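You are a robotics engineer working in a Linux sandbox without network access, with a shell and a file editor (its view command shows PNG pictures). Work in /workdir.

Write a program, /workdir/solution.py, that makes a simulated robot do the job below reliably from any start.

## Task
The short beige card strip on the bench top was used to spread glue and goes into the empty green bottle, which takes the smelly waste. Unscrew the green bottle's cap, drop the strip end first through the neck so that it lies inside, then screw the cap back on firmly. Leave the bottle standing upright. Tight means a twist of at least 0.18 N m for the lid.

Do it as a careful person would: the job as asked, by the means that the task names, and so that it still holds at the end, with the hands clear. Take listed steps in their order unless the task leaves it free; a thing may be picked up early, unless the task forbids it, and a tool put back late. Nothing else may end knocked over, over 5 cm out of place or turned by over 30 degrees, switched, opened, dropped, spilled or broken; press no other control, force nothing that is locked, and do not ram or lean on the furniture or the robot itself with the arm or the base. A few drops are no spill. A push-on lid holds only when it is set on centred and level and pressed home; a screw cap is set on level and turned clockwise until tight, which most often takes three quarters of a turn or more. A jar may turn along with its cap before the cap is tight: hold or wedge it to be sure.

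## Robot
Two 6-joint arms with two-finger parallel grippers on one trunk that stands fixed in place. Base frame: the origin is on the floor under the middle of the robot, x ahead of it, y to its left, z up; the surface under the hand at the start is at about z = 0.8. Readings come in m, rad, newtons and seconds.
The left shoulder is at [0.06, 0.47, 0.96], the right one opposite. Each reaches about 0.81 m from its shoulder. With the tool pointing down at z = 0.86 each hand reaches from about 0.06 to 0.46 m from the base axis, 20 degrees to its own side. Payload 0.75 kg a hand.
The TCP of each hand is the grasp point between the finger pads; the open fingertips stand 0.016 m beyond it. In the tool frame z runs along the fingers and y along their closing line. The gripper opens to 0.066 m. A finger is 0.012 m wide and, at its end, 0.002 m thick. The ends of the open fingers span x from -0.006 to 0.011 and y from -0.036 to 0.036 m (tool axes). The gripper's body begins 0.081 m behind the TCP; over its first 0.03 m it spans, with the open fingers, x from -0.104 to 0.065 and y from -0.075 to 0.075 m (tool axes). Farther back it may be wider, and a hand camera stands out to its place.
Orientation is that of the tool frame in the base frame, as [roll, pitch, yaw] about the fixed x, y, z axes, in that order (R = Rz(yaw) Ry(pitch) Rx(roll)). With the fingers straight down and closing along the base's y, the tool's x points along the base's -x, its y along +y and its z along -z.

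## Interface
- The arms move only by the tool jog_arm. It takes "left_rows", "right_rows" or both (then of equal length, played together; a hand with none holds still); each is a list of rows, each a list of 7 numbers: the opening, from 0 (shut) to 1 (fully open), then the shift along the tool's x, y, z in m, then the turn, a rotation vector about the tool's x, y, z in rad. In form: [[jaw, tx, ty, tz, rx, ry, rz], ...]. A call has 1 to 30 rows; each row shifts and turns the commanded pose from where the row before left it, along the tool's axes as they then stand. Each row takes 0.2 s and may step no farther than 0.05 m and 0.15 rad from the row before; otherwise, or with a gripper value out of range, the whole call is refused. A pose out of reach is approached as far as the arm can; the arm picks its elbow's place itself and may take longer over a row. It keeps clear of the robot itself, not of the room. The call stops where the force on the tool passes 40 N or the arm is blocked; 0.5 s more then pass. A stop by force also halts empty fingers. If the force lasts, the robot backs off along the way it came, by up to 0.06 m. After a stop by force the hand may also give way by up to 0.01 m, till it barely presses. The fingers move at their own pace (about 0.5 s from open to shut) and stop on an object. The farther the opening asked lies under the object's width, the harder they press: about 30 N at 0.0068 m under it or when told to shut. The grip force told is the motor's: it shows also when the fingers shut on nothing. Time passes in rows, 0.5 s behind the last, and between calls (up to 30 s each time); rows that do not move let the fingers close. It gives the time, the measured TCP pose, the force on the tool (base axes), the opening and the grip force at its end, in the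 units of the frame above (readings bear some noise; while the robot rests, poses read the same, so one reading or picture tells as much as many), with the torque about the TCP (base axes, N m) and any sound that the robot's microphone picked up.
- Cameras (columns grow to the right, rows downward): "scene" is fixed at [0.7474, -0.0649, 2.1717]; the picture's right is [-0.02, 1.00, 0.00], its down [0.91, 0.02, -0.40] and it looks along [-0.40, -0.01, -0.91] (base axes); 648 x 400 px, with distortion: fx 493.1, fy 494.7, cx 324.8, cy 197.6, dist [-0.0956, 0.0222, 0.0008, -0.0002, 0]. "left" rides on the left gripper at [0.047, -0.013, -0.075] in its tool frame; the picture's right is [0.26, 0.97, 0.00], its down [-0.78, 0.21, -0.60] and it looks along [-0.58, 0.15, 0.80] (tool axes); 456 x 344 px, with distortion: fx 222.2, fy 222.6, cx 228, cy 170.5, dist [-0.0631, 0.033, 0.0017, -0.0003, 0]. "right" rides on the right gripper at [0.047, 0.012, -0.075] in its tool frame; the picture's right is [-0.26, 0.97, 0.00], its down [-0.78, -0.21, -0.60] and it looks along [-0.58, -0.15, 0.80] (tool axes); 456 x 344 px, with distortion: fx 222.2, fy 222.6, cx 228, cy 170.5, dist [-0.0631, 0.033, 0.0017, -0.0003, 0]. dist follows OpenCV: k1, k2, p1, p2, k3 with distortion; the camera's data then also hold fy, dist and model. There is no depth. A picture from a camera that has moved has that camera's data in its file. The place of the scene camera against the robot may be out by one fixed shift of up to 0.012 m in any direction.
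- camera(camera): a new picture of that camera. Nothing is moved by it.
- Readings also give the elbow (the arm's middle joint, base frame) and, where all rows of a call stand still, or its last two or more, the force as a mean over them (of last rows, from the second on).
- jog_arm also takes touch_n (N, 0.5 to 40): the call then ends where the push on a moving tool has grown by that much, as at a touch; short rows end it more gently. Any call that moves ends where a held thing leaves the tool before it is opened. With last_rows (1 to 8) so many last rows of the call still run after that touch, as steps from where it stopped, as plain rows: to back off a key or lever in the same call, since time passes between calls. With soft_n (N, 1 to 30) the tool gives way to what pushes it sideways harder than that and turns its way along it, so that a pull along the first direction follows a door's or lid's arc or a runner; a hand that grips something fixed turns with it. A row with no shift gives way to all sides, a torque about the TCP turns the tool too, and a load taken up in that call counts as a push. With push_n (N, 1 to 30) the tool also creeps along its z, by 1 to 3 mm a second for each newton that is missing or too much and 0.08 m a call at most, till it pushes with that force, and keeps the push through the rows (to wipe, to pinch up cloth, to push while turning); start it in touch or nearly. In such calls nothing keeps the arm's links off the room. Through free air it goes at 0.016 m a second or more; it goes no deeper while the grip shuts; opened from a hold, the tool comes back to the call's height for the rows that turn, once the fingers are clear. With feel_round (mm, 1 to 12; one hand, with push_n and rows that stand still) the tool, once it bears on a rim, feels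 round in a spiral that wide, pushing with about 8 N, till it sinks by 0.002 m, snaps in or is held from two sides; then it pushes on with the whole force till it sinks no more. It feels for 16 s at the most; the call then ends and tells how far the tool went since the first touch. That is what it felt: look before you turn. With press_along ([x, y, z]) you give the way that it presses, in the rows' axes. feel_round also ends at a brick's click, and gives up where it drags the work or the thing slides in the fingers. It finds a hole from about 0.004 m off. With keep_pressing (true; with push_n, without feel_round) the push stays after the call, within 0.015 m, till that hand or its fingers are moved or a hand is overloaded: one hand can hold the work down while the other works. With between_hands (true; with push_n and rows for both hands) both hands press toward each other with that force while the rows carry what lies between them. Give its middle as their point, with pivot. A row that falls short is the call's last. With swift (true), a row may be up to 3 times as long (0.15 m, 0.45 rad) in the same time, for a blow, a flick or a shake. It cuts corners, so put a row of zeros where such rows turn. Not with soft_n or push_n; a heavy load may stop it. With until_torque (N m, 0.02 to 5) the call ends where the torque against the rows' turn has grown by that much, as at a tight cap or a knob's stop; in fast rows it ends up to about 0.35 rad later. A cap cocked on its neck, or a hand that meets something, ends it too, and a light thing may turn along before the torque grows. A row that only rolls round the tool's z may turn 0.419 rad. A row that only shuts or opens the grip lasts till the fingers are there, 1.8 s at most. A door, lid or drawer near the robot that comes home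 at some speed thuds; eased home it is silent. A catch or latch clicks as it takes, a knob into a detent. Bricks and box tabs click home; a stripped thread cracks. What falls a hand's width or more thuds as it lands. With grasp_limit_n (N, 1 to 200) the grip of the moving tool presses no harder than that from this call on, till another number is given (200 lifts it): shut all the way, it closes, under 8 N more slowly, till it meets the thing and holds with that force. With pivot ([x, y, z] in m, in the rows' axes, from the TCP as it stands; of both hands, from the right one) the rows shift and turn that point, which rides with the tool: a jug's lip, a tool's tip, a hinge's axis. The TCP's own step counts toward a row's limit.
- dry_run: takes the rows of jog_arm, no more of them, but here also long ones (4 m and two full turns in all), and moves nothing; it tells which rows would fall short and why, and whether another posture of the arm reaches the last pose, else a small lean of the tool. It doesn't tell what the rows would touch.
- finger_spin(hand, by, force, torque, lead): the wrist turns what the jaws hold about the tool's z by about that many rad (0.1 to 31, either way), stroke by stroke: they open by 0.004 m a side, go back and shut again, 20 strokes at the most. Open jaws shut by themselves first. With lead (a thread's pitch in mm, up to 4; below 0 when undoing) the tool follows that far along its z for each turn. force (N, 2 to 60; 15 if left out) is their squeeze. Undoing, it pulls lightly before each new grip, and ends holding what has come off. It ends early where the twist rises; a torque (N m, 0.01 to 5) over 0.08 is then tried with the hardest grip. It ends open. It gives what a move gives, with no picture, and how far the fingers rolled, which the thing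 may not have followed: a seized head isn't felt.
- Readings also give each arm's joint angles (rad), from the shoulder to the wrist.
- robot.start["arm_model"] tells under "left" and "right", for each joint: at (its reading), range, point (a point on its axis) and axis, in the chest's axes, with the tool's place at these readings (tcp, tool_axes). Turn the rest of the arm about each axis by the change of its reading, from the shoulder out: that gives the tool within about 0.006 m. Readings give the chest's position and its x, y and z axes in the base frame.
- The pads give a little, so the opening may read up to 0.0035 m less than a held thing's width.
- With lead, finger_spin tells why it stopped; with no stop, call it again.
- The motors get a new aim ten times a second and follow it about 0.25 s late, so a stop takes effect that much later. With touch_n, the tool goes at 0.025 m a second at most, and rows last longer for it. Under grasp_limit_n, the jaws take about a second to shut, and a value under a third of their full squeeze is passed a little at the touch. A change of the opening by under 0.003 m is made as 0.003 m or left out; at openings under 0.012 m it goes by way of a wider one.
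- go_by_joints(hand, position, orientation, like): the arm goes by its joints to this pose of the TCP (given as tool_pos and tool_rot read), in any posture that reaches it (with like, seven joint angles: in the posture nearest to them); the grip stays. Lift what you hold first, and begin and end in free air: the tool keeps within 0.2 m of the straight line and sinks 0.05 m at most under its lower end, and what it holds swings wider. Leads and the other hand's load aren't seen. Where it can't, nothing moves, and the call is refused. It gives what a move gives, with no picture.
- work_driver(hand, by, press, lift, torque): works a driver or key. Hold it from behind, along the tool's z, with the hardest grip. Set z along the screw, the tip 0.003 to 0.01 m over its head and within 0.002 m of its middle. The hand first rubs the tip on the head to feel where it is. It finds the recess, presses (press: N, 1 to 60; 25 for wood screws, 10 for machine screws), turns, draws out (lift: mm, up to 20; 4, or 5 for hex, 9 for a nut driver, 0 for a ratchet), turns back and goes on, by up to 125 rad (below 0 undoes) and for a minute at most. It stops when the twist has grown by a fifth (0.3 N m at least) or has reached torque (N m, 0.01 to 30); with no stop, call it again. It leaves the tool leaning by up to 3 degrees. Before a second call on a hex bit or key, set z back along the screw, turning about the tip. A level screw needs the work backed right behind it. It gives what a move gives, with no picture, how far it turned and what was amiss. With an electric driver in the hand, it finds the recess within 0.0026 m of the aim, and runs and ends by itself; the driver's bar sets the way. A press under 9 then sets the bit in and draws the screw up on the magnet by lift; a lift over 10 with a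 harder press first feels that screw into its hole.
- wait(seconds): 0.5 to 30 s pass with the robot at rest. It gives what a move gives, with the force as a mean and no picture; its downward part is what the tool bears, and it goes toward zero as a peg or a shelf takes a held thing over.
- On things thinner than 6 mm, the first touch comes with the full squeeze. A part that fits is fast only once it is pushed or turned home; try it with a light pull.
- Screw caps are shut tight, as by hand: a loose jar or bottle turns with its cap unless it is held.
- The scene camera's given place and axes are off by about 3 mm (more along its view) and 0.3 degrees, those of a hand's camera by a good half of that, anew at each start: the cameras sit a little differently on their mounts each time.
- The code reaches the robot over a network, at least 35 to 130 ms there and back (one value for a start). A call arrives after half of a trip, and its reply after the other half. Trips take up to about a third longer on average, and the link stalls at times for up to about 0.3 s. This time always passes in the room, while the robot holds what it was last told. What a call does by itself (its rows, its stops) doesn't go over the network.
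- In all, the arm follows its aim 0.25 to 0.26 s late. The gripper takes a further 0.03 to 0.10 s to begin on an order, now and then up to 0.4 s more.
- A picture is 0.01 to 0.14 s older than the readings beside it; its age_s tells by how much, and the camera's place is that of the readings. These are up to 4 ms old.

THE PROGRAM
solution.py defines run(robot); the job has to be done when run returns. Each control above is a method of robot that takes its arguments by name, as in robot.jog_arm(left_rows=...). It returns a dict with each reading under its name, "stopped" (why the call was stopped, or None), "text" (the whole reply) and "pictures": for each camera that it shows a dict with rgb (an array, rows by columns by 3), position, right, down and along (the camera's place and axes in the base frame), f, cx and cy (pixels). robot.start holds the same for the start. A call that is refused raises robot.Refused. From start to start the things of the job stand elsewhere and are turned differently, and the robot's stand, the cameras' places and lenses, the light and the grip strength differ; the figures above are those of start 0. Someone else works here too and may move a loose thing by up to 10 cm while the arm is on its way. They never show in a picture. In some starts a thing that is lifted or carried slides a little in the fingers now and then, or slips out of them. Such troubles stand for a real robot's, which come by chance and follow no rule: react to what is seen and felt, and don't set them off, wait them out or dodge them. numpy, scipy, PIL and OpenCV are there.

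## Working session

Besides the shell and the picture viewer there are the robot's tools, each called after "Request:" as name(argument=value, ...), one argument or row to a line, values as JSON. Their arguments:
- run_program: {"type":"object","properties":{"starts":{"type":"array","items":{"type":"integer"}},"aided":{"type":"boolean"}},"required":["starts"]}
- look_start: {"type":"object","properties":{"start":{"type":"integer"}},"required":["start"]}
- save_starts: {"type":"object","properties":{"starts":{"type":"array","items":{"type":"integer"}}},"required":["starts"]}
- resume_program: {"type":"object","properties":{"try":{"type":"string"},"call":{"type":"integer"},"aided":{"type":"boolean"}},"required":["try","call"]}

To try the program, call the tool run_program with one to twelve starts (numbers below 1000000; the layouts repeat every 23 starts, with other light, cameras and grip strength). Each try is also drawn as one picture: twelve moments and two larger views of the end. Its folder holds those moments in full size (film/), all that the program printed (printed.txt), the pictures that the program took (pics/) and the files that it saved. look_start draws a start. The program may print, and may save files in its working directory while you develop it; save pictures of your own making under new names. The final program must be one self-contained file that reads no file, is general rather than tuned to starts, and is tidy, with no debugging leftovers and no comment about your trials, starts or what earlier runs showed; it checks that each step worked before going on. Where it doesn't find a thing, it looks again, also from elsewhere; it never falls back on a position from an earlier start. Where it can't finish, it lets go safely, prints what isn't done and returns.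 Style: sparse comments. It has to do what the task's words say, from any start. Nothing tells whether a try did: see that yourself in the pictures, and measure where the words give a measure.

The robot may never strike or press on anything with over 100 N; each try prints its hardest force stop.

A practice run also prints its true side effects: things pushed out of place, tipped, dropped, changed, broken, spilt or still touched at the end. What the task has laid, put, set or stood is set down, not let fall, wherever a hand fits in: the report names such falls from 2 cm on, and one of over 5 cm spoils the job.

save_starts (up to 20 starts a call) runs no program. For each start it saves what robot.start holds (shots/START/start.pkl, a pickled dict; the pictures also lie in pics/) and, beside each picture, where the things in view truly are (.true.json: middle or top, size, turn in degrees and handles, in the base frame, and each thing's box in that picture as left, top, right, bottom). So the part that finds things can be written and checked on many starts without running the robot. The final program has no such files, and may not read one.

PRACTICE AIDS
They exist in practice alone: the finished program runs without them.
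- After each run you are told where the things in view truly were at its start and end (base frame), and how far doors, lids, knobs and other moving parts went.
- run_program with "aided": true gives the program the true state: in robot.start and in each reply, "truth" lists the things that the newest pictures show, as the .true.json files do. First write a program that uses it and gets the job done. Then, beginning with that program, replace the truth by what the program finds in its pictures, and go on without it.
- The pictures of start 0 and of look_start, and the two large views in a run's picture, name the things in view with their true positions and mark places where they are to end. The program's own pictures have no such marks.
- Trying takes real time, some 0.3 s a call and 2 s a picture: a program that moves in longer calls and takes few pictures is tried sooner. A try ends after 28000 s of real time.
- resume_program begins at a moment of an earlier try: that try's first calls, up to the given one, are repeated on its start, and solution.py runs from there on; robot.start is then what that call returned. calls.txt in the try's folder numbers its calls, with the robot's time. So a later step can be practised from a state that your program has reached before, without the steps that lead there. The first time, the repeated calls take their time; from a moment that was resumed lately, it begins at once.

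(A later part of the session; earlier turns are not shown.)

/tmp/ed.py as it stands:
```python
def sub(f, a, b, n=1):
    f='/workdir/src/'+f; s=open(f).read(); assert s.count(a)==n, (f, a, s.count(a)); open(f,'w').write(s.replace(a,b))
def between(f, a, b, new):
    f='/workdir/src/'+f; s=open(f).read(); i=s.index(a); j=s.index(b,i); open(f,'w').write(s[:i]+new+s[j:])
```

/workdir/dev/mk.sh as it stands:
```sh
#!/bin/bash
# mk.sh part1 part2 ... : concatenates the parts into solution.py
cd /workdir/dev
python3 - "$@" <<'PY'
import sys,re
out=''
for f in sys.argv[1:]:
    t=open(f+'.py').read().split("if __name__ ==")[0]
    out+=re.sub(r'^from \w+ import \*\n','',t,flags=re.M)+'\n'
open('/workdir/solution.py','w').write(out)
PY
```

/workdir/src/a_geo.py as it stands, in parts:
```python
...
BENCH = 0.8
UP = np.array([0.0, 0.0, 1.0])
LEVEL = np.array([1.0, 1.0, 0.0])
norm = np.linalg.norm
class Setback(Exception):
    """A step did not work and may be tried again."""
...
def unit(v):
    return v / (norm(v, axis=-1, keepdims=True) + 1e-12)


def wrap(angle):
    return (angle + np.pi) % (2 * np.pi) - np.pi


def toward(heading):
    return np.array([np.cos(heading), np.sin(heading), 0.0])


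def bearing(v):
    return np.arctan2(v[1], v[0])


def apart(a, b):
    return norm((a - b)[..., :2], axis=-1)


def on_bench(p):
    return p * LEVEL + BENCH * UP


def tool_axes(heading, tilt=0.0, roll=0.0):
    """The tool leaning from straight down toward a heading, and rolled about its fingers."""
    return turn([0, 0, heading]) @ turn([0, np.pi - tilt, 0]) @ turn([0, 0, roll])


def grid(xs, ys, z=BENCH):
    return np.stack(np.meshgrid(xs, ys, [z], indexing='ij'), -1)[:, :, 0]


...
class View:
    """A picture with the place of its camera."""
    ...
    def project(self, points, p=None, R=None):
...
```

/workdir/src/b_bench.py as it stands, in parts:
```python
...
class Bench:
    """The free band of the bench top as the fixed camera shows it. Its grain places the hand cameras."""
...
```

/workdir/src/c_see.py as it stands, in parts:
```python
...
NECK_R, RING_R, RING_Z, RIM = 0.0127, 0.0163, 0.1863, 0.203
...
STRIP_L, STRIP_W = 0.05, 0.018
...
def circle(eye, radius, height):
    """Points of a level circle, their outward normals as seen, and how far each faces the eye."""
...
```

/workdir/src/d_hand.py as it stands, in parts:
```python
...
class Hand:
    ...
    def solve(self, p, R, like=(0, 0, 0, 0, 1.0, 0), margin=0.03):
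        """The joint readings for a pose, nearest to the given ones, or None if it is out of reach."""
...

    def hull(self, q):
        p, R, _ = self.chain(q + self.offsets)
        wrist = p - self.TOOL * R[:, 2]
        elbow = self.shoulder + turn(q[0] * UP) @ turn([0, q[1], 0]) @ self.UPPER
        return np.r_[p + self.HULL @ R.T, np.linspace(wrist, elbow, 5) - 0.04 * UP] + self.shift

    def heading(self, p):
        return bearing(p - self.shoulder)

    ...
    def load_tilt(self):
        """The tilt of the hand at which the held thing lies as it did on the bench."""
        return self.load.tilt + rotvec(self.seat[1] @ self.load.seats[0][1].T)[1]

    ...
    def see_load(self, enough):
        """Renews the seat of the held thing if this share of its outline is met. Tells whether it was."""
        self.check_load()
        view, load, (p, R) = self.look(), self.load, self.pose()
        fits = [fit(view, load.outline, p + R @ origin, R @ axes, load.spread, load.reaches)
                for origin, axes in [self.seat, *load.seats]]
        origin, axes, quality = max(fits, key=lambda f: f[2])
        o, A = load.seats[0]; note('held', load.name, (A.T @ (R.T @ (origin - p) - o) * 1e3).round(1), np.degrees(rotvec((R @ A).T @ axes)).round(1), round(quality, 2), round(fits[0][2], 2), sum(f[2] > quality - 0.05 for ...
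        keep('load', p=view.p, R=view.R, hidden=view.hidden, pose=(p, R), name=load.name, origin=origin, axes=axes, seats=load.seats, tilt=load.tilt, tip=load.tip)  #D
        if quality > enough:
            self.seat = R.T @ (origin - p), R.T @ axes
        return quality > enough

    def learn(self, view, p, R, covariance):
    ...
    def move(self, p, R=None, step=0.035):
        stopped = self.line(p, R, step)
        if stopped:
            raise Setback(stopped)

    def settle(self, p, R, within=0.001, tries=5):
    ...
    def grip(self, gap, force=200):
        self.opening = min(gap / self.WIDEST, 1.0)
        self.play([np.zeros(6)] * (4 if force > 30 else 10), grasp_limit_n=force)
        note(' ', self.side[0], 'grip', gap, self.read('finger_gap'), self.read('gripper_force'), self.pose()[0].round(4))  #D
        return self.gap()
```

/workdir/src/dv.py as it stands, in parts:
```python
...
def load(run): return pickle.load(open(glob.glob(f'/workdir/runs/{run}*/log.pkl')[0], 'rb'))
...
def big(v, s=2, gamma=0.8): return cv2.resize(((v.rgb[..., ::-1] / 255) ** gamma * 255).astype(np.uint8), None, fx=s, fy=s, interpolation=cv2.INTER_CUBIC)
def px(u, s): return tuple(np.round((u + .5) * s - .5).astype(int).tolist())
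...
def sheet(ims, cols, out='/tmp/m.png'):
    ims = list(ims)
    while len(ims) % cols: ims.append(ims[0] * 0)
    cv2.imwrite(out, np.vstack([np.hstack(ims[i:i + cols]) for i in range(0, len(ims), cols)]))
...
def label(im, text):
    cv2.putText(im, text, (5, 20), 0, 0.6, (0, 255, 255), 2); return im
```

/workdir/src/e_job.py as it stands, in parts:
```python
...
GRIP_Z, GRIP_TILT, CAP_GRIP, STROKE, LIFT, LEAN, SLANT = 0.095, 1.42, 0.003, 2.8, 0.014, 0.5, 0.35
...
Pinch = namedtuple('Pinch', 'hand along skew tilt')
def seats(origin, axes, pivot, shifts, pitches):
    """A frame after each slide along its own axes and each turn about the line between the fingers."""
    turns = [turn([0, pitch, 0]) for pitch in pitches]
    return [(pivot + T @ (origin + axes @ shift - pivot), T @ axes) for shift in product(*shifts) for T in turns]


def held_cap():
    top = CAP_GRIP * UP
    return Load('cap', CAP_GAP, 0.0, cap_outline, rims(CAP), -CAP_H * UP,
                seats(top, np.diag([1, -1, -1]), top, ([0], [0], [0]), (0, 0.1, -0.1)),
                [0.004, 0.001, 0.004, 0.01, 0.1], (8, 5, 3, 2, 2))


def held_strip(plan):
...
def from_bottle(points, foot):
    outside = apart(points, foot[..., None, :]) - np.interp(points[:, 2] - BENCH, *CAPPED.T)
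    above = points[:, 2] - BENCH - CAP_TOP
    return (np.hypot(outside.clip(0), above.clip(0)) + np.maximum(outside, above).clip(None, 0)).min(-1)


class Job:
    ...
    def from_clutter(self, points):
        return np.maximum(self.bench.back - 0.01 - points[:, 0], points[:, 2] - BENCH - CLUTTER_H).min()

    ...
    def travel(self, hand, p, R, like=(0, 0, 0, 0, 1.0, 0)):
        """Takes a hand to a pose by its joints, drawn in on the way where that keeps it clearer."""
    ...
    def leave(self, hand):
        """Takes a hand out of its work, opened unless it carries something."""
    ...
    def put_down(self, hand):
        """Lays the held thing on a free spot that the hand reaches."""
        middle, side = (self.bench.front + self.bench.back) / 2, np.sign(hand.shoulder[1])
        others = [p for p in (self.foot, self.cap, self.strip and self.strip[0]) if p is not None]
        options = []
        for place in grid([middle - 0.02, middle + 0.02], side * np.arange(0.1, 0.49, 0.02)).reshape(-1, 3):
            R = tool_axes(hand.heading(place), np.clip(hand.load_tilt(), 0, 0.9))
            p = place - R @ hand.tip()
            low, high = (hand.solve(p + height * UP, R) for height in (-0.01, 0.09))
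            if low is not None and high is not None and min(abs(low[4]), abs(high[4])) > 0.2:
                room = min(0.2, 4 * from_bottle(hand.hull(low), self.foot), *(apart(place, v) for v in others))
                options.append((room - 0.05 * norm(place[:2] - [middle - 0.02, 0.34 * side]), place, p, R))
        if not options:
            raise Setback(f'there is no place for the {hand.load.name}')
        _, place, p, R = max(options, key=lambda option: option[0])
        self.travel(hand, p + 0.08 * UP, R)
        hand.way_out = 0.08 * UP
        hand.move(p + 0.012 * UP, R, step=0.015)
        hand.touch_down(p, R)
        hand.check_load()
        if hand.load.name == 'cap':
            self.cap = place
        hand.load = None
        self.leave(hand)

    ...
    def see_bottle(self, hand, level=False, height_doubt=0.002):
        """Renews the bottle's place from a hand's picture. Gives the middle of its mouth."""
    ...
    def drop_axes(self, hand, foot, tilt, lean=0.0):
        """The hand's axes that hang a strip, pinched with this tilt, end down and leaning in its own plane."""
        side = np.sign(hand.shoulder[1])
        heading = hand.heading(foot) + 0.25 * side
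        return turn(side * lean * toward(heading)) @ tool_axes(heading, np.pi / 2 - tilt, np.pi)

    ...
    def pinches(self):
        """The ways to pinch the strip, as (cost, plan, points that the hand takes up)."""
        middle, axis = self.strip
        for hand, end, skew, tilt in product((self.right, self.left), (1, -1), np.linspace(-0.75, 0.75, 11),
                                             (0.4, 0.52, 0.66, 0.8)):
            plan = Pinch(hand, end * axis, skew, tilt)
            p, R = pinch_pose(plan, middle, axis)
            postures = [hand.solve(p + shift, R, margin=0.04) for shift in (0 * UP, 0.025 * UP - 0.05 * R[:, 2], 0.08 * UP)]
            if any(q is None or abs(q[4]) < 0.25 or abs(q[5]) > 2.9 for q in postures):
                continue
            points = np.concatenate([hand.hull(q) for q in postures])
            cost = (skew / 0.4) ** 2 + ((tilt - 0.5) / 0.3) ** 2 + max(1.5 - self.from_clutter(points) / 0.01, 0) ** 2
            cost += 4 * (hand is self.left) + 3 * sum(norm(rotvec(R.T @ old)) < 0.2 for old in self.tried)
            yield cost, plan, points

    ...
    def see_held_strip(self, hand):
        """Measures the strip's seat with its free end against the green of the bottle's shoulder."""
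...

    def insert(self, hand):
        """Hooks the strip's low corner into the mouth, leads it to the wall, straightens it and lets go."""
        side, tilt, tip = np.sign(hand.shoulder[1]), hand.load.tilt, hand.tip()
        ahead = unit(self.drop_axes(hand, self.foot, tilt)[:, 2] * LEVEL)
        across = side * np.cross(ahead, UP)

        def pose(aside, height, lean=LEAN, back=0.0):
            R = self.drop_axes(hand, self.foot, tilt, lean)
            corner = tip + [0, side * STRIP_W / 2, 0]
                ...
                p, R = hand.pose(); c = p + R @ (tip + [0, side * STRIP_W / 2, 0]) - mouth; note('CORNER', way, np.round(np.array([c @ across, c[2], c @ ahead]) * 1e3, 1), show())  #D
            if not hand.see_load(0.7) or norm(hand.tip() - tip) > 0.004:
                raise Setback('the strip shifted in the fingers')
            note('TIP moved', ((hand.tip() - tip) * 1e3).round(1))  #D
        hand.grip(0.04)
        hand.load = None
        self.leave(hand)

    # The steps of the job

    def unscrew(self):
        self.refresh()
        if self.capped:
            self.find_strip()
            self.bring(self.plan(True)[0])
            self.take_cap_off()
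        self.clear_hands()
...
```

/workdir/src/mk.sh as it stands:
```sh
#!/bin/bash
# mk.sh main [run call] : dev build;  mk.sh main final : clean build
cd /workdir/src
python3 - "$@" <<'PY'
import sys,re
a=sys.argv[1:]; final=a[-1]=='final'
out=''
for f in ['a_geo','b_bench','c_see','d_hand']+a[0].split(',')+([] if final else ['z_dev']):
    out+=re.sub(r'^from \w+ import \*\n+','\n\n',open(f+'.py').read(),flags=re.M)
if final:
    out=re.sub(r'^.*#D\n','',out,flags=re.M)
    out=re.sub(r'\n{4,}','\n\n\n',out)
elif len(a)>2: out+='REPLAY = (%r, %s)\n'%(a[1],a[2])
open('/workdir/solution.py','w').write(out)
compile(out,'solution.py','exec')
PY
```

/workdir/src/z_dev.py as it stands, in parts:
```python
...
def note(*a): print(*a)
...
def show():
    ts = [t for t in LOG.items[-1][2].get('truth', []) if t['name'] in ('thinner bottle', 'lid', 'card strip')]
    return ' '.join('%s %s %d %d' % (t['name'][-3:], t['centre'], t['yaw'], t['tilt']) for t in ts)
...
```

```bash
cd /workdir && ls runs | tail -12; cat /tmp/sec.sh /tmp/pics.py /tmp/t25.py /tmp/t5.py
```

```text
033_start6
034_start6
035_start25
035_start28
035_start44
035_start6
036_start24
036_start28
036_start40
036_start44
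036_start45
036_start6
#!/bin/bash
awk -v a="$2" -v b="$3" '$0 ~ "===== "a {on=1} $0 ~ "===== "b {on=0} on' /workdir/runs/$1/out.txt | grep -av "${4:-^  [lr] t\|level innov\|  room}" | sed 's/np.float64//g; s/array//g; s/  */ /g' | cut -c1-170
import sys; sys.path.insert(0,'/workdir/src')
from dv import *
ims=[]
for a in sys.argv[1:]:
    if '_' in a: log=load(a); run=a; continue
    i=int(a); v=View(list(log[i][2]['pictures'].values())[0])
    im=big(v,1); im=cv2.resize(im,(570,430),interpolation=cv2.INTER_CUBIC)
    ims.append(label(im,run+' '+a))
sheet(ims,3)
import sys,time; sys.path.insert(0,'/workdir/src')
from dv import *
from e_job import *
ims=[]
for run,ns in (('036_start44',(100,109)),('036_start24',(197,))):
  for i,v,k in views(run,'load'):
    if i not in ns: continue
    p,R=k['pose']; ol=partial(strip_outline,free=k['tip'][2]); o0,A0=k['seats'][0]; out=[]
    for o,A in k['seats']:
        f=fit(v,ol,p+R@o,R@A,[0.002,0.002,0.004,0.02,0.1],(7,4,3,2,2))
        r=v.dbg['res']; out.append((f[2],A0.T@(R.T@(f[0]-p)-o0)*1e3,np.degrees(rotvec((R@A0).T@f[1]))[1],np.sqrt(np.mean(np.minimum(r**2,1.44))),len(r),v.dbg))
    out.sort(key=lambda t:-t[0]); seen=[]
    for t in out:
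        if t[0]>0.85 and all(norm(t[1]-s[1])>1.5 for s in seen):
            seen.append(t); print(run,i,round(t[0],2),t[1].round(1),round(t[2],1),'rms %.2f'%t[3],t[4])
    for t in seen[:2]:
        v.dbg=t[5]; c=t[5]['uv'].mean(0).round().astype(int)*6; im=draw(v,6)[c[1]-300:c[1]+300,c[0]-260:c[0]+260]
        ims.append(label(im.copy(),'%s %d %s'%(run[-2:],i,t[1].round(1))))
sheet(ims,3)
import sys,time; sys.path.insert(0,'/workdir/src')
from dv import *
from e_job import *
class F: pass
for i in range(23):
    f=F(); f.start=s=pickle.load(open(f'/workdir/shots/{i}/start.pkl','rb')); v=View(s['pictures']['scene']); J=Job(f); J.bench=B=Bench(v)
    if i==7: B.back=0.53
    T={t['name']:t for t in json.load(open(f'/workdir/shots/{i}/pics/000_scene.true.json'))['things']}
    J.foot=on_bench(np.array(T['thinner bottle']['centre'])); st=T['card strip']; J.strip=on_bench(np.array(st['centre'])),toward(np.radians(st['yaw']))
    t=time.time(); print(i,end=' '); w,p=J.plan(True); print('      hold',J.can_hold(J.foot),'R %.2f L %.2f'%(apart(w,J.right.shoulder),apart(w,J.left.shoulder)),'%.1fs'%(time.time()-t))
```

```bash
cd /workdir && cat src/dv.py; /tmp/sec.sh 036_start44 'drop_strip 0' 'drop_strip 2' | head -80; echo ......; /tmp/sec.sh 036_start24 'drop_strip 0' 'screw_on 0' | head -150; python3 /tmp/t25.py
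```

```text
import pickle, json, sys, glob, builtins
builtins.note = print
from d_hand import *
np.set_printoptions(suppress=True, linewidth=200)
def load(run): return pickle.load(open(glob.glob(f'/workdir/runs/{run}*/log.pkl')[0], 'rb'))
def kept(run): return pickle.load(open(glob.glob(f'/workdir/runs/{run}*/kept.pkl')[0], 'rb'))
def reading(log, i): return [x[2] for x in log[:i + 1] if 'left_tool_pos' in x[2]][-1]
def tool(o, side): return np.array(o[side + '_tool_pos']), Rotation.from_euler('xyz', o[side + '_tool_rot']).as_matrix()
def big(v, s=2, gamma=0.8): return cv2.resize(((v.rgb[..., ::-1] / 255) ** gamma * 255).astype(np.uint8), None, fx=s, fy=s, interpolation=cv2.INTER_CUBIC)
def px(u, s): return tuple(np.round((u + .5) * s - .5).astype(int).tolist())
def draw(v, s=2):
    im = big(v, s)
    for u, g in zip(v.dbg['uv'], v.dbg['good']): cv2.circle(im, px(u, s), 1, (255, 0, 255) if g else (0, 0, 255), -1)
    return im
def sheet(ims, cols, out='/tmp/m.png'):
    ims = list(ims)
    while len(ims) % cols: ims.append(ims[0] * 0)
    cv2.imwrite(out, np.vstack([np.hstack(ims[i:i + cols]) for i in range(0, len(ims), cols)]))
def views(run, tag):
    log = load(run)
    for t, i, k in kept(run):
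        if t != tag: continue
        v = View(list(log[i][2]['pictures'].values())[0]); v.p, v.R, v.hidden = k['p'], k['R'], k['hidden']
        yield i, v, k
def label(im, text):
    cv2.putText(im, text, (5, 20), 0, 0.6, (0, 255, 255), 2); return im
===== drop_strip 0
 #78 pic scene tle [0.302, 0.073, 0.901] 67 0 rip [0.459, 0.11, 0.801] 124 0 lid [0.364, 0.338, 0.808] -96 0
strip [((0.0), ([0.4481, 0.1121, 0.8 ]), 125)]
plan 4.0 ('left', ([ 0.57, -0.82, -0. ]), (0.0), 0.52) [0.288 0.074 0.8 ] [0.288 0.074 0.8 ]
 l grip 0.04 0.04 0.0 [0.2679 0.4537 1.132 ]
 #81 pic left tle [0.302, 0.073, 0.901] 67 0 rip [0.459, 0.11, 0.801] 124 0 lid [0.364, 0.338, 0.808] -96 0
strip [((0.0), ([0.4485, 0.1122, 0.8 ]), 125)]
 #83 pic left tle [0.302, 0.073, 0.901] 67 0 rip [0.459, 0.11, 0.801] 124 0 lid [0.364, 0.338, 0.808] -96 0
strip [((0.0), ([0.4486, 0.1114, 0.8 ]), 124)]
 #85 pic left tle [0.302, 0.073, 0.901] 67 0 rip [0.459, 0.11, 0.801] 124 0 lid [0.364, 0.338, 0.808] -96 0
strip [((0.0), ([0.4496, 0.1106, 0.8 ]), 123)]
 nudge [-0. -0. -0.0025] [0.4404 0.1237 0.8196] [ 0.3 1.1 10.4]
 nudge [-0. -0. -0.0025] [0.4406 0.1239 0.8195] [-0.1 2.1 14.4]
 nudge [-0. -0. -0.0025] [0.4407 0.1239 0.8196] [-3.1 5.3 17.7]
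 nudge [0. 0. 0.0065] [0.4401 0.1237 0.8196] [-4.3 3.1 5. ]
 l grip 0 0.0174 8.4 [0.4399 0.1236 0.8195]
 #98 pic left tle [0.302, 0.073, 0.901] 67 0 rip [0.218, 0.142, 1.062] -135 90 lid [0.364, 0.338, 0.808] -96 0
bottle [0.3076 0.062 0.8 ] 0.44 [0.2886 0.075 0.801 ] [0.288 0.0743 1.004 ] [ 0.2 -0.2 -0. ] [0.29 0.92] 120
 #100 pic left tle [0.302, 0.073, 0.901] 67 0 rip [0.227, 0.069, 1.043] -135 90 lid [0.364, 0.338, 0.808] -96 0
held strip [ 1.5 2.8 -1.1] [ 0.9 -0.4 0. ] 1.0 1.0 15
 #103 pic left tle [0.302, 0.073, 0.901] 67 0 rip [0.246, 0.116, 1.048] -136 90 lid [0.364, 0.338, 0.808] -96 0
bottle [0.3076 0.0629 0.8 ] 0.15 [0.2863 0.0754 0.8025] [0.2861 0.0752 1.0055] [ 0.1 -0. 0. ] [0.23 0.96] 56
 #105 pic left tle [0.302, 0.073, 0.901] 67 0 rip [0.294, 0.069, 1.046] -136 90 lid [0.364, 0.338, 0.808] -96 0
bottle [0.2995 0.0765 0.8 ] 0.3 [0.2899 0.0727 0.7966] [0.2897 0.0742 0.9996] [-0.4 -0.1 0. ] [0.83 0.83] 70
MOUTH [-1.9 -6. 3.1]
CORNER (0.004, -0.004) [ 3.8 -2. -0.1] tle [0.302, 0.073, 0.901] 67 0 rip [0.295, 0.068, 1.028] -136 90 lid [0.364, 0.338, 0.808] -96 0
CORNER (0.011, -0.005) [12.2 -3.7 -0.1] tle [0.3, 0.071, 0.902] 67 1 rip [0.289, 0.062, 1.026] -137 90 lid [0.364, 0.338, 0.808] -96 0
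 #109 pic left tle [0.3, 0.071, 0.902] 67 1 rip [0.289, 0.062, 1.026] -137 90 lid [0.364, 0.338, 0.808] -96 0
held strip [-3.5 0.8 -7.4] [-0.4 2.4 0.1] 1.0 0.99 14
Setback in drop_strip: the strip shifted in the fingers
===== drop_strip 1
Setback in drop_strip: there is no place for the strip
......
===== drop_strip 0
 #62 pic scene tle [0.315, 0.147, 0.901] -158 0 rip [0.48, -0.053, 0.801] 123 0 lid [0.366, 0.358, 0.808] 30 0
strip [((0.0), ([ 0.4904, -0.0537, 0.8 ]), 123)]
plan 1.7 ('right', ([ 0.55, -0.83, -0. ]), (0.45), 0.66) [0.327 0.149 0.8 ] [0.327 0.149 0.8 ]
 r grip 0.04 0.0401 0.1 [ 0.2694 -0.4506 1.1325]
 #65 pic right tle [0.315, 0.147, 0.901] -158 0 rip [0.48, -0.053, 0.801] 123 0 lid [0.366, 0.358, 0.808] 30 0
strip [((0.0), ([ 0.4913, -0.0525, 0.8 ]), 123)]
 #67 pic right tle [0.315, 0.147, 0.901] -158 0 rip [0.48, -0.053, 0.801] 123 0 lid [0.366, 0.358, 0.808] 30 0
strip [((0.0), ([ 0.4888, -0.052 , 0.8 ]), 123)]
 #69 pic right tle [0.315, 0.147, 0.901] -158 0 rip [0.506, 0.03, 0.801] 125 0 lid [0.366, 0.358, 0.808] 30 0
strip []
Setback in drop_strip: the strip is not where it was
===== drop_strip 1
 r grip 0.066 0.0659 0.1 [ 0.4694 -0.0344 0.8532]
 #74 pic scene tle [0.315, 0.147, 0.901] -158 0 rip [0.506, 0.03, 0.801] 125 0 lid [0.366, 0.358, 0.808] 30 0
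scene bottle [0.3284 0.1582 0.8 ] 1.0
 #75 pic scene tle [0.315, 0.147, 0.901] -158 0 rip [0.506, 0.03, 0.801] 125 0 lid [0.366, 0.358, 0.808] 30 0
strip [((0.0), ([0.5164, 0.0305, 0.8 ]), 125), ((10.2), ([0.5639, 0.0974, 0.8 ]), 102)]
plan 10.8 ('left', ([ 0.57, -0.82, -0. ]), (0.6), 0.52) [0.328 0.158 0.8 ] [0.308 0.12 0.8 ]
 r grip 0.066 0.0659 0.1 [ 0.268 -0.4497 1.1308]
 #78 pic right tle [0.315, 0.147, 0.901] -158 0 rip [0.506, 0.03, 0.801] 125 0 lid [0.366, 0.358, 0.808] 30 0
bottle [0.3318 0.1572 0.8 ] 1.0 [0.3283 0.1488 0.7996] [0.3284 0.1494 1.0025] [-0.2 0. -0. ] [0.94 0.94] 251
 #80 pic right tle [0.315, 0.147, 0.901] -158 0 rip [0.506, 0.03, 0.801] 125 0 lid [0.366, 0.358, 0.808] 30 0
bottle [0.3242 0.1409 0.8 ] 1.0 [0.327 0.1459 0.7995] [0.3276 0.1473 1.0025] [-0.4 0.2 0. ] [0.89 0.9 ] 249
 #82 pic right tle [0.315, 0.147, 0.901] -158 0 rip [0.506, 0.03, 0.801] 125 0 lid [0.366, 0.358, 0.808] 30 0
bottle [0.3356 0.1494 0.8 ] 0.95 [0.3321 0.1402 0.7953] [0.3305 0.1422 0.9982] [-0.5 -0.5 0. ] [0.91 0.9 ] 191
 #84 pic right tle [0.315, 0.147, 0.901] -158 0 rip [0.506, 0.03, 0.801] 125 0 lid [0.366, 0.358, 0.808] 30 0
bottle [0.3349 0.1482 0.8 ] 0.9 [0.3316 0.1409 0.7951] [0.3298 0.1422 0.9981] [-0.4 -0.5 -0. ] [0.93 0.92] 169
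 #86 pic right tle [0.315, 0.147, 0.901] -158 0 rip [0.506, 0.03, 0.801] 125 0 lid [0.366, 0.358, 0.808] 30 0
bottle [0.3324 0.1447 0.8 ] 0.87 [0.331 0.1408 0.7951] [0.3296 0.1418 0.9981] [-0.3 -0.4 -0. ] [0.92 0.92] 163
 #88 pic right tle [0.315, 0.147, 0.901] -158 0 rip [0.506, 0.03, 0.801] 125 0 lid [0.366, 0.358, 0.808] 30 0
bottle [0.3308 0.1434 0.8 ] 0.83 [0.3306 0.141 0.7949] [0.3292 0.1417 0.9979] [-0.2 -0.4 0. ] [0.91 0.9 ] 151
 r grip 0 0.0568 28.7 [0.3314 0.1442 0.8943]
 #91 pic right tle [0.317, 0.147, 0.902] -158 0 rip [0.506, 0.03, 0.801] 125 0 lid [0.366, 0.358, 0.808] 30 0
held bottle [-0.6 -1.4 -5.3] [-0.4 -0. 0.1] 0.81 0.8 11
 #95 pic right tle [0.293, 0.125, 0.915] -156 0 rip [0.506, 0.03, 0.801] 125 0 lid [0.366, 0.358, 0.808] 30 0
held bottle [-0.8 -1.4 -5.7] [-0.4 -0. -0. ] 0.82 0.81 13
 nudge [-0. -0. -0.0025] [0.3068 0.1228 0.8959] [ -3.8 -12.1 6.5]
 nudge [-0. -0. -0.0025] [0.3068 0.123 0.8944] [ -3.6 -11.9 6.5]
 nudge [-0. -0. -0.0025] [0.307 0.1235 0.8945] [ -5.9 -13.7 8.8]
 nudge [-0. -0. -0.0025] [0.3072 0.1243 0.8946] [-3.3 -9.8 9.1]
 nudge [0. 0. 0.007] [0.307 0.1244 0.8945] [-0.1 -3. 0.6]
 #102 pic right tle [0.292, 0.127, 0.902] -157 1 rip [0.506, 0.03, 0.801] 125 0 lid [0.366, 0.358, 0.808] 30 0
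held bottle [-0.6 -1.7 -5.8] [-0.4 -0. 0.1] 0.78 0.78 13
STAND True [-1. 0.4 -0. ] tle [0.292, 0.127, 0.902] -157 1 rip [0.506, 0.03, 0.801] 125 0 lid [0.366, 0.358, 0.808] 30 0
 r grip 0.066 0.0659 0.1 [0.3069 0.1241 0.8934]
 r grip 0.066 0.0659 0.1 [0.3069 0.1241 0.8933]
 l grip 0.04 0.0401 0.1 [0.2671 0.4513 1.1339]
 #109 pic left tle [0.293, 0.129, 0.901] -157 0 rip [0.506, 0.03, 0.801] 125 0 lid [0.366, 0.358, 0.808] 30 0
strip [((0.1), ([0.5158, 0.0304, 0.8 ]), 125)]
 #111 pic left tle [0.293, 0.129, 0.901] -157 0 rip [0.506, 0.03, 0.801] 125 0 lid [0.366, 0.358, 0.808] 30 0
level failed 0.5246072300645704
strip [((0.0), ([0.5168, 0.0328, 0.8 ]), 124)]
 #113 pic left tle [0.293, 0.129, 0.901] -157 0 rip [0.506, 0.03, 0.801] 125 0 lid [0.366, 0.358, 0.808] 30 0
strip [((0.0), ([0.517 , 0.0325, 0.8 ]), 124)]
 nudge [-0. -0. -0.0025] [0.5112 0.0402 0.8204] [ 3.2 -2.4 5.2]
 nudge [-0. -0. -0.0025] [0.511 0.0405 0.8177] [ 2.2 -3. 5.2]
 nudge [-0. -0. -0.0025] [0.5111 0.0406 0.8173] [-6.4 5.6 7.9]
 nudge [-0. -0. -0.0025] [0.5113 0.0405 0.8172] [-7.4 6.6 11.2]
 nudge [0. 0. 0.0066] [0.5111 0.0405 0.8173] [-10.5 12.2 5.4]
 l grip 0 0.0177 3.7 [0.5128 0.0407 0.8178]
SOUND heard: thud
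STOP stopped in row 6 (left hand): the held thing left the tool; the commanded pose is now the measured one
Setback in drop_strip: stopped in row 6 (left hand): the held thing left the tool; the commanded pose is now the measured one
===== drop_strip 2
 #127 pic scene tle [0.293, 0.129, 0.901] -157 0 rip [0.321, 0.179, 0.801] 174 0 lid [0.366, 0.358, 0.808] 30 0
scene bottle [0.3058 0.1407 0.8 ] 1.0
 #128 pic scene tle [0.293, 0.129, 0.901] -157 0 rip [0.321, 0.179, 0.801] 174 0 lid [0.366, 0.358, 0.808] 30 0
strip [((9.2), ([0.5647, 0.1009, 0.8 ]), 71)]
 #130 pic left tle [0.293, 0.129, 0.901] -157 0 rip [0.321, 0.179, 0.801] 174 0 lid [0.366, 0.358, 0.808] 30 0
strip [((10.9), ([0.5631, 0.0857, 0.8 ]), 119)]
 #132 pic left tle [0.293, 0.129, 0.901] -157 0 rip [0.321, 0.179, 0.801] 174 0 lid [0.366, 0.358, 0.808] 30 0
strip [((0.0), ([0.3309, 0.1795, 0.8 ]), 173)]
plan 6.2 ('left', ([-0.99, 0.12, 0. ]), (0.15), 0.66) [0.306 0.141 0.8 ] [0.308 0.08 0.8 ]
 r grip 0.066 0.0659 0.0 [ 0.2639 -0.4512 1.1315]
 #136 pic right tle [0.293, 0.129, 0.901] -157 0 rip [0.321, 0.179, 0.801] 174 0 lid [0.366, 0.358, 0.808] 30 0
bottle [0.2993 0.1212 0.8 ] 1.0 [0.3035 0.1309 0.8007] [0.304 0.1315 1.0037] [-0.2 0.1 0. ] [1. 0.98] 253
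 #138 pic right tle [0.293, 0.129, 0.901] -157 0 rip [0.321, 0.179, 0.801] 174 0 lid [0.366, 0.358, 0.808] 30 0
bottle [0.2982 0.1172 0.8 ] 1.0 [0.3036 0.1279 0.7999] [0.3041 0.1292 1.0029] [-0.4 0.1 0. ] [0.94 0.95] 251
 #140 pic right tle [0.293, 0.129, 0.901] -157 0 rip [0.321, 0.179, 0.801] 174 0 lid [0.366, 0.358, 0.808] 30 0
bottle [0.3126 0.1329 0.8 ] 0.95 [0.309 0.1226 0.7951] [0.3073 0.1243 0.9981] [-0.5 -0.5 0. ] [0.91 0.91] 190
 #143 pic right tle [0.293, 0.129, 0.901] -157 0 rip [0.321, 0.179, 0.801] 174 0 lid [0.366, 0.358, 0.808] 30 0
bottle [0.3109 0.1298 0.8 ] 0.89 [0.3084 0.1229 0.7951] [0.3068 0.1241 0.9981] [-0.3 -0.5 0. ] [0.92 0.91] 169
 #145 pic right tle [0.293, 0.129, 0.901] -157 0 rip [0.321, 0.179, 0.801] 174 0 lid [0.366, 0.358, 0.808] 30 0
bottle [0.309 0.1266 0.8 ] 0.87 [0.3078 0.1231 0.7952] [0.3063 0.124 0.9982] [-0.3 -0.4 0. ] [0.91 0.92] 161
 #147 pic right tle [0.293, 0.129, 0.901] -157 0 rip [0.321, 0.179, 0.801] 174 0 lid [0.366, 0.358, 0.808] 30 0
bottle [0.3069 0.1248 0.8 ] 0.82 [0.3071 0.1226 0.795 ] [0.306 0.1236 0.998 ] [-0.3 -0.3 -0. ] [0.87 0.87] 148
 r grip 0 0.0568 28.7 [0.31 0.1257 0.894 ]
 #150 pic right tle [0.296, 0.128, 0.902] -157 1 rip [0.321, 0.179, 0.801] 174 0 lid [0.366, 0.358, 0.808] 30 0
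held bottle [-0.3 -2.2 -5.2] [0.2 0.1 0. ] 0.82 0.82 12
 #154 pic right tle [0.299, 0.085, 0.916] -159 0 rip [0.321, 0.179, 0.801] 174 0 lid [0.366, 0.358, 0.808] 30 0
held bottle [-0.1 -2.3 -5.6] [ 0.2 0.1 -0. ] 0.83 0.83 14
 nudge [-0. -0. -0.0025] [0.3115 0.0828 0.8946] [ -4. -10.5 6.2]
 nudge [-0. -0. -0.0025] [0.3117 0.083 0.8943] [-1.8 -6.4 7.5]
 nudge [-0. -0. -0.0025] [0.3117 0.0833 0.8943] [-4.4 -9. 9.3]
 nudge [-0. -0. -0.0025] [0.3118 0.0832 0.8945] [-2.1 -5.5 8.8]
 nudge [0. 0. 0.0072] [0.3119 0.0838 0.8941] [-0.8 -6.2 1.4]
 #161 pic right tle [0.298, 0.086, 0.902] -159 1 rip [0.321, 0.179, 0.801] 174 0 lid [0.366, 0.358, 0.808] 30 0
held bottle [-0.1 -2.4 -5.3] [ 0.2 0.2 -0. ] 0.83 0.82 13
STAND True [-0.7 0.4 0. ] tle [0.298, 0.086, 0.902] -159 1 rip [0.321, 0.179, 0.801] 174 0 lid [0.366, 0.358, 0.808] 30 0
 r grip 0.066 0.0659 0.0 [0.3119 0.084 0.8941]
 r grip 0.066 0.0659 0.0 [0.3119 0.0839 0.894 ]
 l grip 0.04 0.0401 0.1 [0.264 0.4509 1.1297]
 #168 pic left tle [0.298, 0.088, 0.901] -159 0 rip [0.321, 0.179, 0.801] 174 0 lid [0.366, 0.358, 0.808] 30 0
strip [((0.0), ([0.3307, 0.1794, 0.8 ]), 174)]
 #170 pic left tle [0.298, 0.088, 0.901] -159 0 rip [0.321, 0.179, 0.801] 174 0 lid [0.366, 0.358, 0.808] 30 0
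strip [((0.0), ([0.3321, 0.1817, 0.8 ]), 174)]
 #172 pic left tle [0.298, 0.088, 0.901] -159 0 rip [0.321, 0.179, 0.801] 174 0 lid [0.366, 0.358, 0.808] 30 0
strip [((0.0), ([0.3317, 0.1819, 0.8 ]), 174)]
 nudge [-0. -0. -0.0025] [0.3486 0.1802 0.8186] [-0.7 1.8 4.1]
 nudge [-0. -0. -0.0025] [0.3487 0.18 0.8175] [0.7 0.7 7.9]
 nudge [-0. -0. -0.0025] [0.3488 0.1799 0.8174] [-1.9 3.7 11. ]
 nudge [-0. -0. -0.0025] [0.3488 0.1798 0.8173] [-1.2 4.3 14.2]
 nudge [0. 0. 0.0071] [0.3487 0.18 0.8175] [ 2.9 -0.4 5. ]
 l grip 0 0.0175 7.7 [0.3478 0.1789 0.8175]
 #185 pic left tle [0.298, 0.088, 0.901] -159 0 rip [0.213, 0.148, 1.061] 46 91 lid [0.366, 0.358, 0.808] 30 0
bottle [0.3295 0.079 0.8 ] 0.67 [0.3061 0.0899 0.8013] [0.3066 0.0902 1.0043] [-0.1 0.2 0. ] [0.34 0.91] 146
 #187 pic left tle [0.298, 0.088, 0.901] -159 0 rip [0.236, 0.078, 1.044] 47 91 lid [0.366, 0.358, 0.808] 30 0
held strip [ 0.1 -1.3 0.9] [ 0.7 -0.5 -0. ] 0.96 0.96 13
 #189 pic left tle [0.298, 0.088, 0.901] -159 0 rip [0.238, 0.13, 1.048] 46 91 lid [0.366, 0.358, 0.808] 30 0
bottle [0.3286 0.0821 0.8 ] 0.42 [0.3064 0.0914 0.8026] [0.3055 0.0907 1.0056] [ 0.2 -0.3 0. ] [0.33 0.89] 105
 #191 pic left tle [0.298, 0.088, 0.901] -159 0 rip [0.29, 0.083, 1.048] 47 91 lid [0.366, 0.358, 0.808] 30 0
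bottle [0.3189 0.0954 0.8 ] 0.37 [0.3076 0.0904 0.8004] [0.3074 0.0907 1.0034] [-0.1 -0.1 -0. ] [0.77 0.77] 66
MOUTH [-1.3 -2.1 1.4]
CORNER (0.004, -0.004) [ 6.2 -1.7 0.3] tle [0.298, 0.088, 0.901] -159 0 rip [0.29, 0.082, 1.027] 46 91 lid [0.366, 0.358, 0.808] 30 0
CORNER (0.011, -0.005) [10.6 -5.5 0.4] tle [0.297, 0.087, 0.902] -159 1 rip [0.287, 0.079, 1.024] 46 91 lid [0.366, 0.358, 0.808] 30 0
 #197 pic left tle [0.297, 0.087, 0.902] -159 1 rip [0.287, 0.079, 1.024] 46 91 lid [0.366, 0.358, 0.808] 30 0
held strip [ 0.9 -1.5 5.1] [-0.5 -1. -0. ] 0.97 0.93 15
Setback in drop_strip: the strip shifted in the fingers
===== drop_strip 3
Setback in drop_strip: the left hand cannot go straight to [0.337 0.25 0.829]
===== drop_strip 4
Setback in drop_strip: the left hand cannot go straight to [0.337 0.25 0.829]
===== drop_strip 5
Setback in drop_strip: the left hand cannot go straight to [0.337 0.25 0.829]
===== drop_strip 6
Setback in drop_strip: the left hand cannot go straight to [0.337 0.25 0.829]
===== drop_strip 7
Setback in drop_strip: the left hand cannot go straight to [0.337 0.25 0.829]
036_start44 100 1.0 [ 1.5  2.8 -1.1] -0.4 rms 0.15 77
036_start44 100 0.99 [-1.6  1.5 -5. ] 1.3 rms 0.21 69
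036_start44 100 0.9 [-0.3  2.  -3.4] 0.6 rms 0.39 70
036_start44 109 1.0 [-3.5  0.8 -7.4] 2.4 rms 0.34 69
036_start44 109 1.0 [ 0.6  2.9 -2.2] 0.2 rms 0.31 80
036_start44 109 0.99 [ 1.7  3.  -0.8] -0.4 rms 0.20 81
036_start44 109 0.9 [-0.7  2.  -3.9] 0.9 rms 0.40 71
036_start24 197 0.97 [ 0.9 -1.5  5.1] -1.0 rms 0.31 77
036_start24 197 0.96 [-0.3 -2.   2.9] -0.4 rms 0.31 78
036_start24 197 0.93 [-1.1 -2.1  1.3] 0.1 rms 0.36 76
```

```bash
cd /workdir/src && cat > /tmp/e1.py <<'EOF'
import sys; sys.path.insert(0,'/tmp')
from ed import *
sub('d_hand.py', """        origin, axes, quality = max(fits, key=lambda f: f[2])
        o, A""", """        best, tip = max(f[2] for f in fits), p + R @ self.tip()
        origin, axes, quality = min((f for f in fits if f[2] > best - 0.05), key=lambda f: norm(f[0] + f[1] @ load.tip - tip))
        o, A""")
sub('d_hand.py', """        if quality > enough:
            self.seat = R.T @ (origin - p), R.T @ axes
        return quality > enough
""", """        if best > enough:
            self.seat = R.T @ (origin - p), R.T @ axes
        return best > enough
""")
sub('d_hand.py', """    def hull(self, q):
""", """    def sweep(self, points, R):
        \"\"\"The room that the arm takes up at these points, or None if it cannot go straight between them.\"\"\"
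        postures = [self.solve(p, R, margin=0.04) for p in points]
        if any(q is None or abs(q[4]) < 0.25 or abs(q[5]) > 2.9 for q in postures) or np.ptp(postures, axis=0).max() > 1.3:
            return None
        return np.concatenate([self.hull(q) for q in postures])

    def hull(self, q):
""")
sub('e_job.py', """            postures = [hand.solve(p + shift, R, margin=0.04) for shift in (0 * UP, 0.025 * UP - 0.05 * R[:, 2], 0.08 * UP)]
            if any(q is None or abs(q[4]) < 0.25 or abs(q[5]) > 2.9 for q in postures):
                continue
            points = np.concatenate([hand.hull(q) for q in postures])
""", """            points = hand.sweep((p, p + 0.025 * UP - 0.05 * R[:, 2], p + 0.08 * UP), R)
            if points is None:
                continue
""")
between('e_job.py', "        options = []\n        for place in grid([middle - 0.02", "        if not options:\n", """        places = grid([middle - 0.02, middle + 0.02], side * np.arange(0.1, 0.49, 0.02)).reshape(-1, 3)
        options = []
        for place, swivel in product(places, (0, -0.6, 0.6, -1.2, 1.2)):
            R = tool_axes(hand.heading(place) + swivel, np.clip(hand.load_tilt(), 0, 0.9))
            p = place - R @ hand.tip()
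            points = hand.sweep((p - 0.01 * UP, p + 0.09 * UP), R)
            if points is not None:
                room = min(0.2, 4 * from_bottle(points, self.foot), 8 * self.from_clutter(points), *apart(np.array(others), place))
                options.append((room - 0.05 * norm(place[:2] - [middle - 0.02, 0.34 * side]) - 0.02 * abs(swivel), place, p, R))
""")
between('e_job.py', "    def insert(self, hand):", "    # The steps of the job", '''    def thread(self, hand):
        """Hooks the strip's low corner into the mouth, leads it to the wall and straightens it. Tells whether it went in."""
        side, tilt = np.sign(hand.shoulder[1]), hand.load_tilt()
        ahead = unit(self.drop_axes(hand, self.foot, tilt)[:, 2] * LEVEL)
        across = side * np.cross(ahead, UP)

        def pose(aside, height, lean=LEAN, back=0.0):
            R = self.drop_axes(hand, self.foot, tilt, lean)
            corner = hand.tip() + [0, side * STRIP_W / 2, 0]
            return mouth + aside * across + height * UP - back * ahead - R @ corner, R

        mouth = self.foot + RIM * UP
        hand.settle(*pose(0.004, 0.015, back=0.07), within=0.002)
        mouth = self.see_bottle(hand, height_doubt=0.01)
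        hand.move(*pose(0.004, 0.018))
        again = self.see_bottle(hand, height_doubt=0.01)
        note('MOUTH', np.round(np.array([(again - mouth) @ across, (again - mouth)[2], (again - mouth) @ ahead]) * 1e3, 1))  #D
        if apart(again, mouth) > 0.008:
            return False
        mouth = (mouth + again) / 2
        hand.settle(*pose(0.004, 0.005))
        for ways in (((0.004, -0.004), (0.011, -0.005)), ((0.012, -0.007, LEAN / 2), (0.012, -0.012, 0), (0.009, -0.018, 0))):
            tip = hand.tip()
            for way in ways:
                hand.move(*pose(*way), step=0.003)
                p, R = hand.pose(); c = p + R @ (tip + [0, side * STRIP_W / 2, 0]) - mouth; note('CORNER', way, np.round(np.array([c @ across, c[2], c @ ahead]) * 1e3, 1), show())  #D
            seen = hand.see_load(0.7)
            slid = hand.seat[1].T @ (hand.tip() - tip)
            note('TIP moved', (slid * 1e3).round(1))  #D
            if not seen or slid[2] < -0.003 or norm(slid[:2]) > 0.004:
                return False
        return True

    def insert(self, hand):
        R = self.drop_axes(hand, self.foot, hand.load.tilt, LEAN)
        ahead = unit(self.drop_axes(hand, self.foot, hand.load.tilt)[:, 2] * LEVEL)
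        self.travel(hand, self.foot + (RIM + 0.034) * UP - 0.11 * ahead - R @ hand.tip(), R)
        hand.way_out = 0.06 * UP - 0.02 * ahead
        for _ in range(3):
            self.see_bottle(hand, level=True)
            self.see_held_strip(hand)
            if self.thread(hand):
                hand.load = None
                self.leave(hand)
                return
            hand.move(hand.pose()[0] + 0.035 * UP, step=0.006)
            hand.move(self.foot + (RIM + 0.034) * UP - 0.11 * ahead - R @ hand.tip(), R)
        raise Setback('the strip does not go into the neck')

''')
sub('e_job.py', """            if self.thread(hand):
                hand.load = None
""", """            if self.thread(hand):
                hand.grip(0.04)
                hand.load = None
""")
EOF
python3 /tmp/e1.py && ./mk.sh e_job && cat > /tmp/t30.py <<'EOF'
import sys,time; sys.path.insert(0,'/workdir/src')
from dv import *
from e_job import *
class F: pass
class Stop(Exception): pass
for i in range(0,23):
    f=F(); f.start=s=pickle.load(open(f'/workdir/shots/{i}/start.pkl','rb')); v=View(s['pictures']['scene']); J=Job(f); J.bench=B=Bench(v)
    T={t['name']:t for t in json.load(open(f'/workdir/shots/{i}/pics/000_scene.true.json'))['things']}
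    J.foot=on_bench(np.array(T['thinner bottle']['centre'])); st=T['card strip']; J.strip=on_bench(np.array(st['centre'])),toward(np.radians(st['yaw']))
    builtins.note=lambda *a:None
    w,plan=J.plan(True); J.foot=w; strip=J.strip
    got=[]
    def tr(hand,p,R,**k): got.append((p,R)); raise Stop
    J.travel=tr
    J.left.load=held_cap(); J.left.seat=J.left.load.seats[0]
    t=time.time()
    try: J.put_down(J.left)
    except Stop: pass
    cap=J.cap=on_bench(got[-1][0]); out='%d %.1fs front %.2f cap %s hd %.1f |'%(i,time.time()-t,B.front,cap[:2].round(2),wrap(bearing(-got[-1][1][:,0])-J.left.heading(cap)))
    for hand in (J.left,J.right):
      for tilt in (0.4,0.66,0.8):
        J.strip=None; hand.load=held_strip(Pinch(hand,None,0,tilt)); hand.seat=hand.load.seats[0]
        try: J.put_down(hand)
        except Stop: pass
        except Setback: out+=' NONE'; continue
        p,R=got[-1]; ax=R@hand.seat[1][:,2]; J.strip=on_bench(p+R@hand.tip()-0.025*ax),unit(ax*LEVEL)
        r=[]; builtins.note=lambda *a:r.append(a)
        try: J.plan(True)
        except Setback: pass
        out+=' %s %s:%.0f'%(hand.side[0],J.strip[0][:2].round(2),r[-1][1])
    print(out)
EOF
python3 /tmp/t30.py
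```

```text
0 0.4s front 0.18 cap [0.31 0.36] hd 0.0 | l [0.33 0.49]:4 l [0.33 0.49]:4 l [0.34 0.26]:4 r [ 0.33 -0.14]:0 r [ 0.28 -0.34]:0 r [ 0.28 -0.3 ]:0
1 0.4s front 0.23 cap [0.36 0.34] hd 0.0 | l [0.37 0.49]:4 l [0.37 0.49]:4 l [0.37 0.49]:4 r [ 0.38 -0.18]:0 r [ 0.33 -0.34]:0 r [ 0.33 -0.34]:0
2 0.4s front 0.24 cap [0.37 0.36] hd 0.0 | l [0.4  0.26]:4 l [0.4  0.26]:4 l [0.4  0.26]:4 r [ 0.39 -0.2 ]:0 r [ 0.34 -0.34]:0 r [ 0.34 -0.34]:0
3 0.4s front 0.23 cap [0.36 0.34] hd 0.0 | l [0.38 0.49]:4 l [0.38 0.49]:4 l [0.38 0.49]:4 r [ 0.38 -0.2 ]:0 r [ 0.33 -0.34]:0 r [ 0.33 -0.34]:0
4 0.4s front 0.19 cap [0.32 0.36] hd 0.0 | l [0.35 0.26]:4 l [0.35 0.26]:4 l [0.35 0.26]:4 r [ 0.34 -0.16]:0 r [ 0.29 -0.34]:0 r [ 0.29 -0.32]:0
5 0.4s front 0.25 cap [0.38 0.38] hd 0.0 | l [0.4  0.28]:5 l [0.4  0.28]:5 l [0.4  0.28]:5 r [ 0.4  -0.22]:1 r [ 0.35 -0.33]:1 r [ 0.35 -0.33]:1
6 0.4s front 0.19 cap [0.32 0.34] hd 0.0 | l [0.34 0.49]:4 l [0.34 0.49]:4 l [0.34 0.49]:4 r [ 0.34 -0.16]:0 r [ 0.29 -0.34]:0 r [ 0.29 -0.32]:0
7 0.4s front 0.23 cap [0.36 0.34] hd 0.0 | l [0.38 0.49]:4 l [0.38 0.49]:4 l [0.38 0.49]:4 r [ 0.38 -0.2 ]:0 r [ 0.33 -0.34]:0 r [ 0.33 -0.34]:0
8 0.4s front 0.24 cap [0.36 0.34] hd 0.0 | l [0.38 0.2 ]:4 l [0.4  0.22]:4 l [0.4  0.22]:4 r [ 0.38 -0.2 ]:0 r [ 0.34 -0.34]:0 r [ 0.34 -0.34]:0
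9 0.4s front 0.24 cap [0.37 0.36] hd 0.0 | l [0.4  0.26]:4 l [0.4  0.26]:4 l [0.4  0.26]:4 r [ 0.39 -0.2 ]:0 r [ 0.34 -0.34]:0 r [ 0.34 -0.34]:0
10 0.4s front 0.19 cap [0.32 0.34] hd 0.0 | l [0.34 0.49]:4 l [0.34 0.49]:4 l [0.34 0.49]:4 r [ 0.34 -0.16]:1 r [ 0.29 -0.34]:0 r [ 0.29 -0.32]:0
11 0.4s front 0.23 cap [0.36 0.34] hd 0.0 | l [0.37 0.49]:4 l [0.37 0.49]:4 l [0.37 0.49]:4 r [ 0.38 -0.18]:0 r [ 0.33 -0.34]:0 r [ 0.33 -0.34]:0
12 0.4s front 0.23 cap [0.36 0.34] hd 0.0 | l [0.37 0.49]:4 l [0.37 0.49]:4 l [0.37 0.49]:4 r [ 0.38 -0.18]:0 r [ 0.33 -0.34]:0 r [ 0.33 -0.34]:0
13 0.4s front 0.25 cap [0.37 0.34] hd 0.0 | l [0.39 0.49]:4 l [0.39 0.49]:4 l [0.39 0.49]:4 r [ 0.39 -0.2 ]:0 r [ 0.35 -0.33]:0 r [ 0.35 -0.33]:0
14 0.4s front 0.24 cap [0.37 0.34] hd 0.0 | l [0.39 0.49]:4 l [0.39 0.49]:4 l [0.39 0.49]:4 r [ 0.39 -0.2 ]:0 r [ 0.34 -0.34]:0 r [ 0.34 -0.34]:0
15 0.4s front 0.24 cap [0.36 0.34] hd 0.0 | l [0.38 0.49]:4 l [0.38 0.49]:4 l [0.38 0.49]:4 r [ 0.38 -0.2 ]:0 r [ 0.34 -0.34]:0 r [ 0.34 -0.34]:0
16 0.4s front 0.24 cap [0.36 0.34] hd 0.0 | l [0.38 0.49]:4 l [0.38 0.49]:4 l [0.38 0.49]:4 r [ 0.38 -0.2 ]:0 r [ 0.34 -0.34]:0 r [ 0.34 -0.34]:0
17 0.4s front 0.24 cap [0.36 0.34] hd 0.0 | l [0.38 0.49]:4 l [0.38 0.49]:4 l [0.38 0.49]:4 r [ 0.38 -0.2 ]:0 r [ 0.34 -0.34]:0 r [ 0.34 -0.34]:0
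18 0.4s front 0.24 cap [0.37 0.34] hd 0.0 | l [0.39 0.49]:5 l [0.39 0.49]:5 l [0.39 0.49]:5 r [ 0.39 -0.2 ]:1 r [ 0.34 -0.33]:1 r [ 0.34 -0.33]:1
19 0.4s front 0.23 cap [0.36 0.34] hd 0.0 | l [0.37 0.49]:4 l [0.37 0.49]:4 l [0.37 0.49]:4 r [ 0.38 -0.18]:0 r [ 0.33 -0.34]:0 r [ 0.33 -0.34]:0
20 0.3s front 0.24 cap [0.37 0.34] hd 0.0 | l [0.39 0.49]:4 l [0.39 0.49]:4 l [0.39 0.49]:4 r [ 0.39 -0.2 ]:0 r [ 0.34 -0.34]:0 r [ 0.34 -0.34]:0
21 0.4s front 0.23 cap [0.36 0.34] hd 0.0 | l [0.38 0.49]:4 l [0.38 0.49]:4 l [0.38 0.49]:4 r [ 0.38 -0.2 ]:0 r [ 0.33 -0.34]:0 r [ 0.33 -0.34]:0
22 0.4s front 0.24 cap [0.37 0.34] hd 0.0 | l [0.38 0.49]:4 l [0.38 0.49]:4 l [0.38 0.49]:4 r [ 0.39 -0.2 ]:0 r [ 0.34 -0.34]:0 r [ 0.34 -0.34]:0
```

```bash
cd /workdir/src && cat > /tmp/t31.py <<'EOF'
import sys,time; sys.path.insert(0,'/workdir/src')
from dv import *
from e_job import *
ims=[]
for i in (0,5,6,13):
    s=pickle.load(open(f'/workdir/shots/{i}/start.pkl','rb')); v=View(s['pictures']['scene']); B=Bench(v)
    im=big(v,1.3)
    for y in (-0.49,-0.34,0.34,0.49):
        for x in (B.front,B.back): cv2.circle(im,px(v.project(np.array([x,y,BENCH])),1.3),3,(0,0,255),-1)
    ims.append(label(im,str(i)))
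sheet(ims,2)
EOF
python3 /tmp/t31.py
```

```text
(no output)
```

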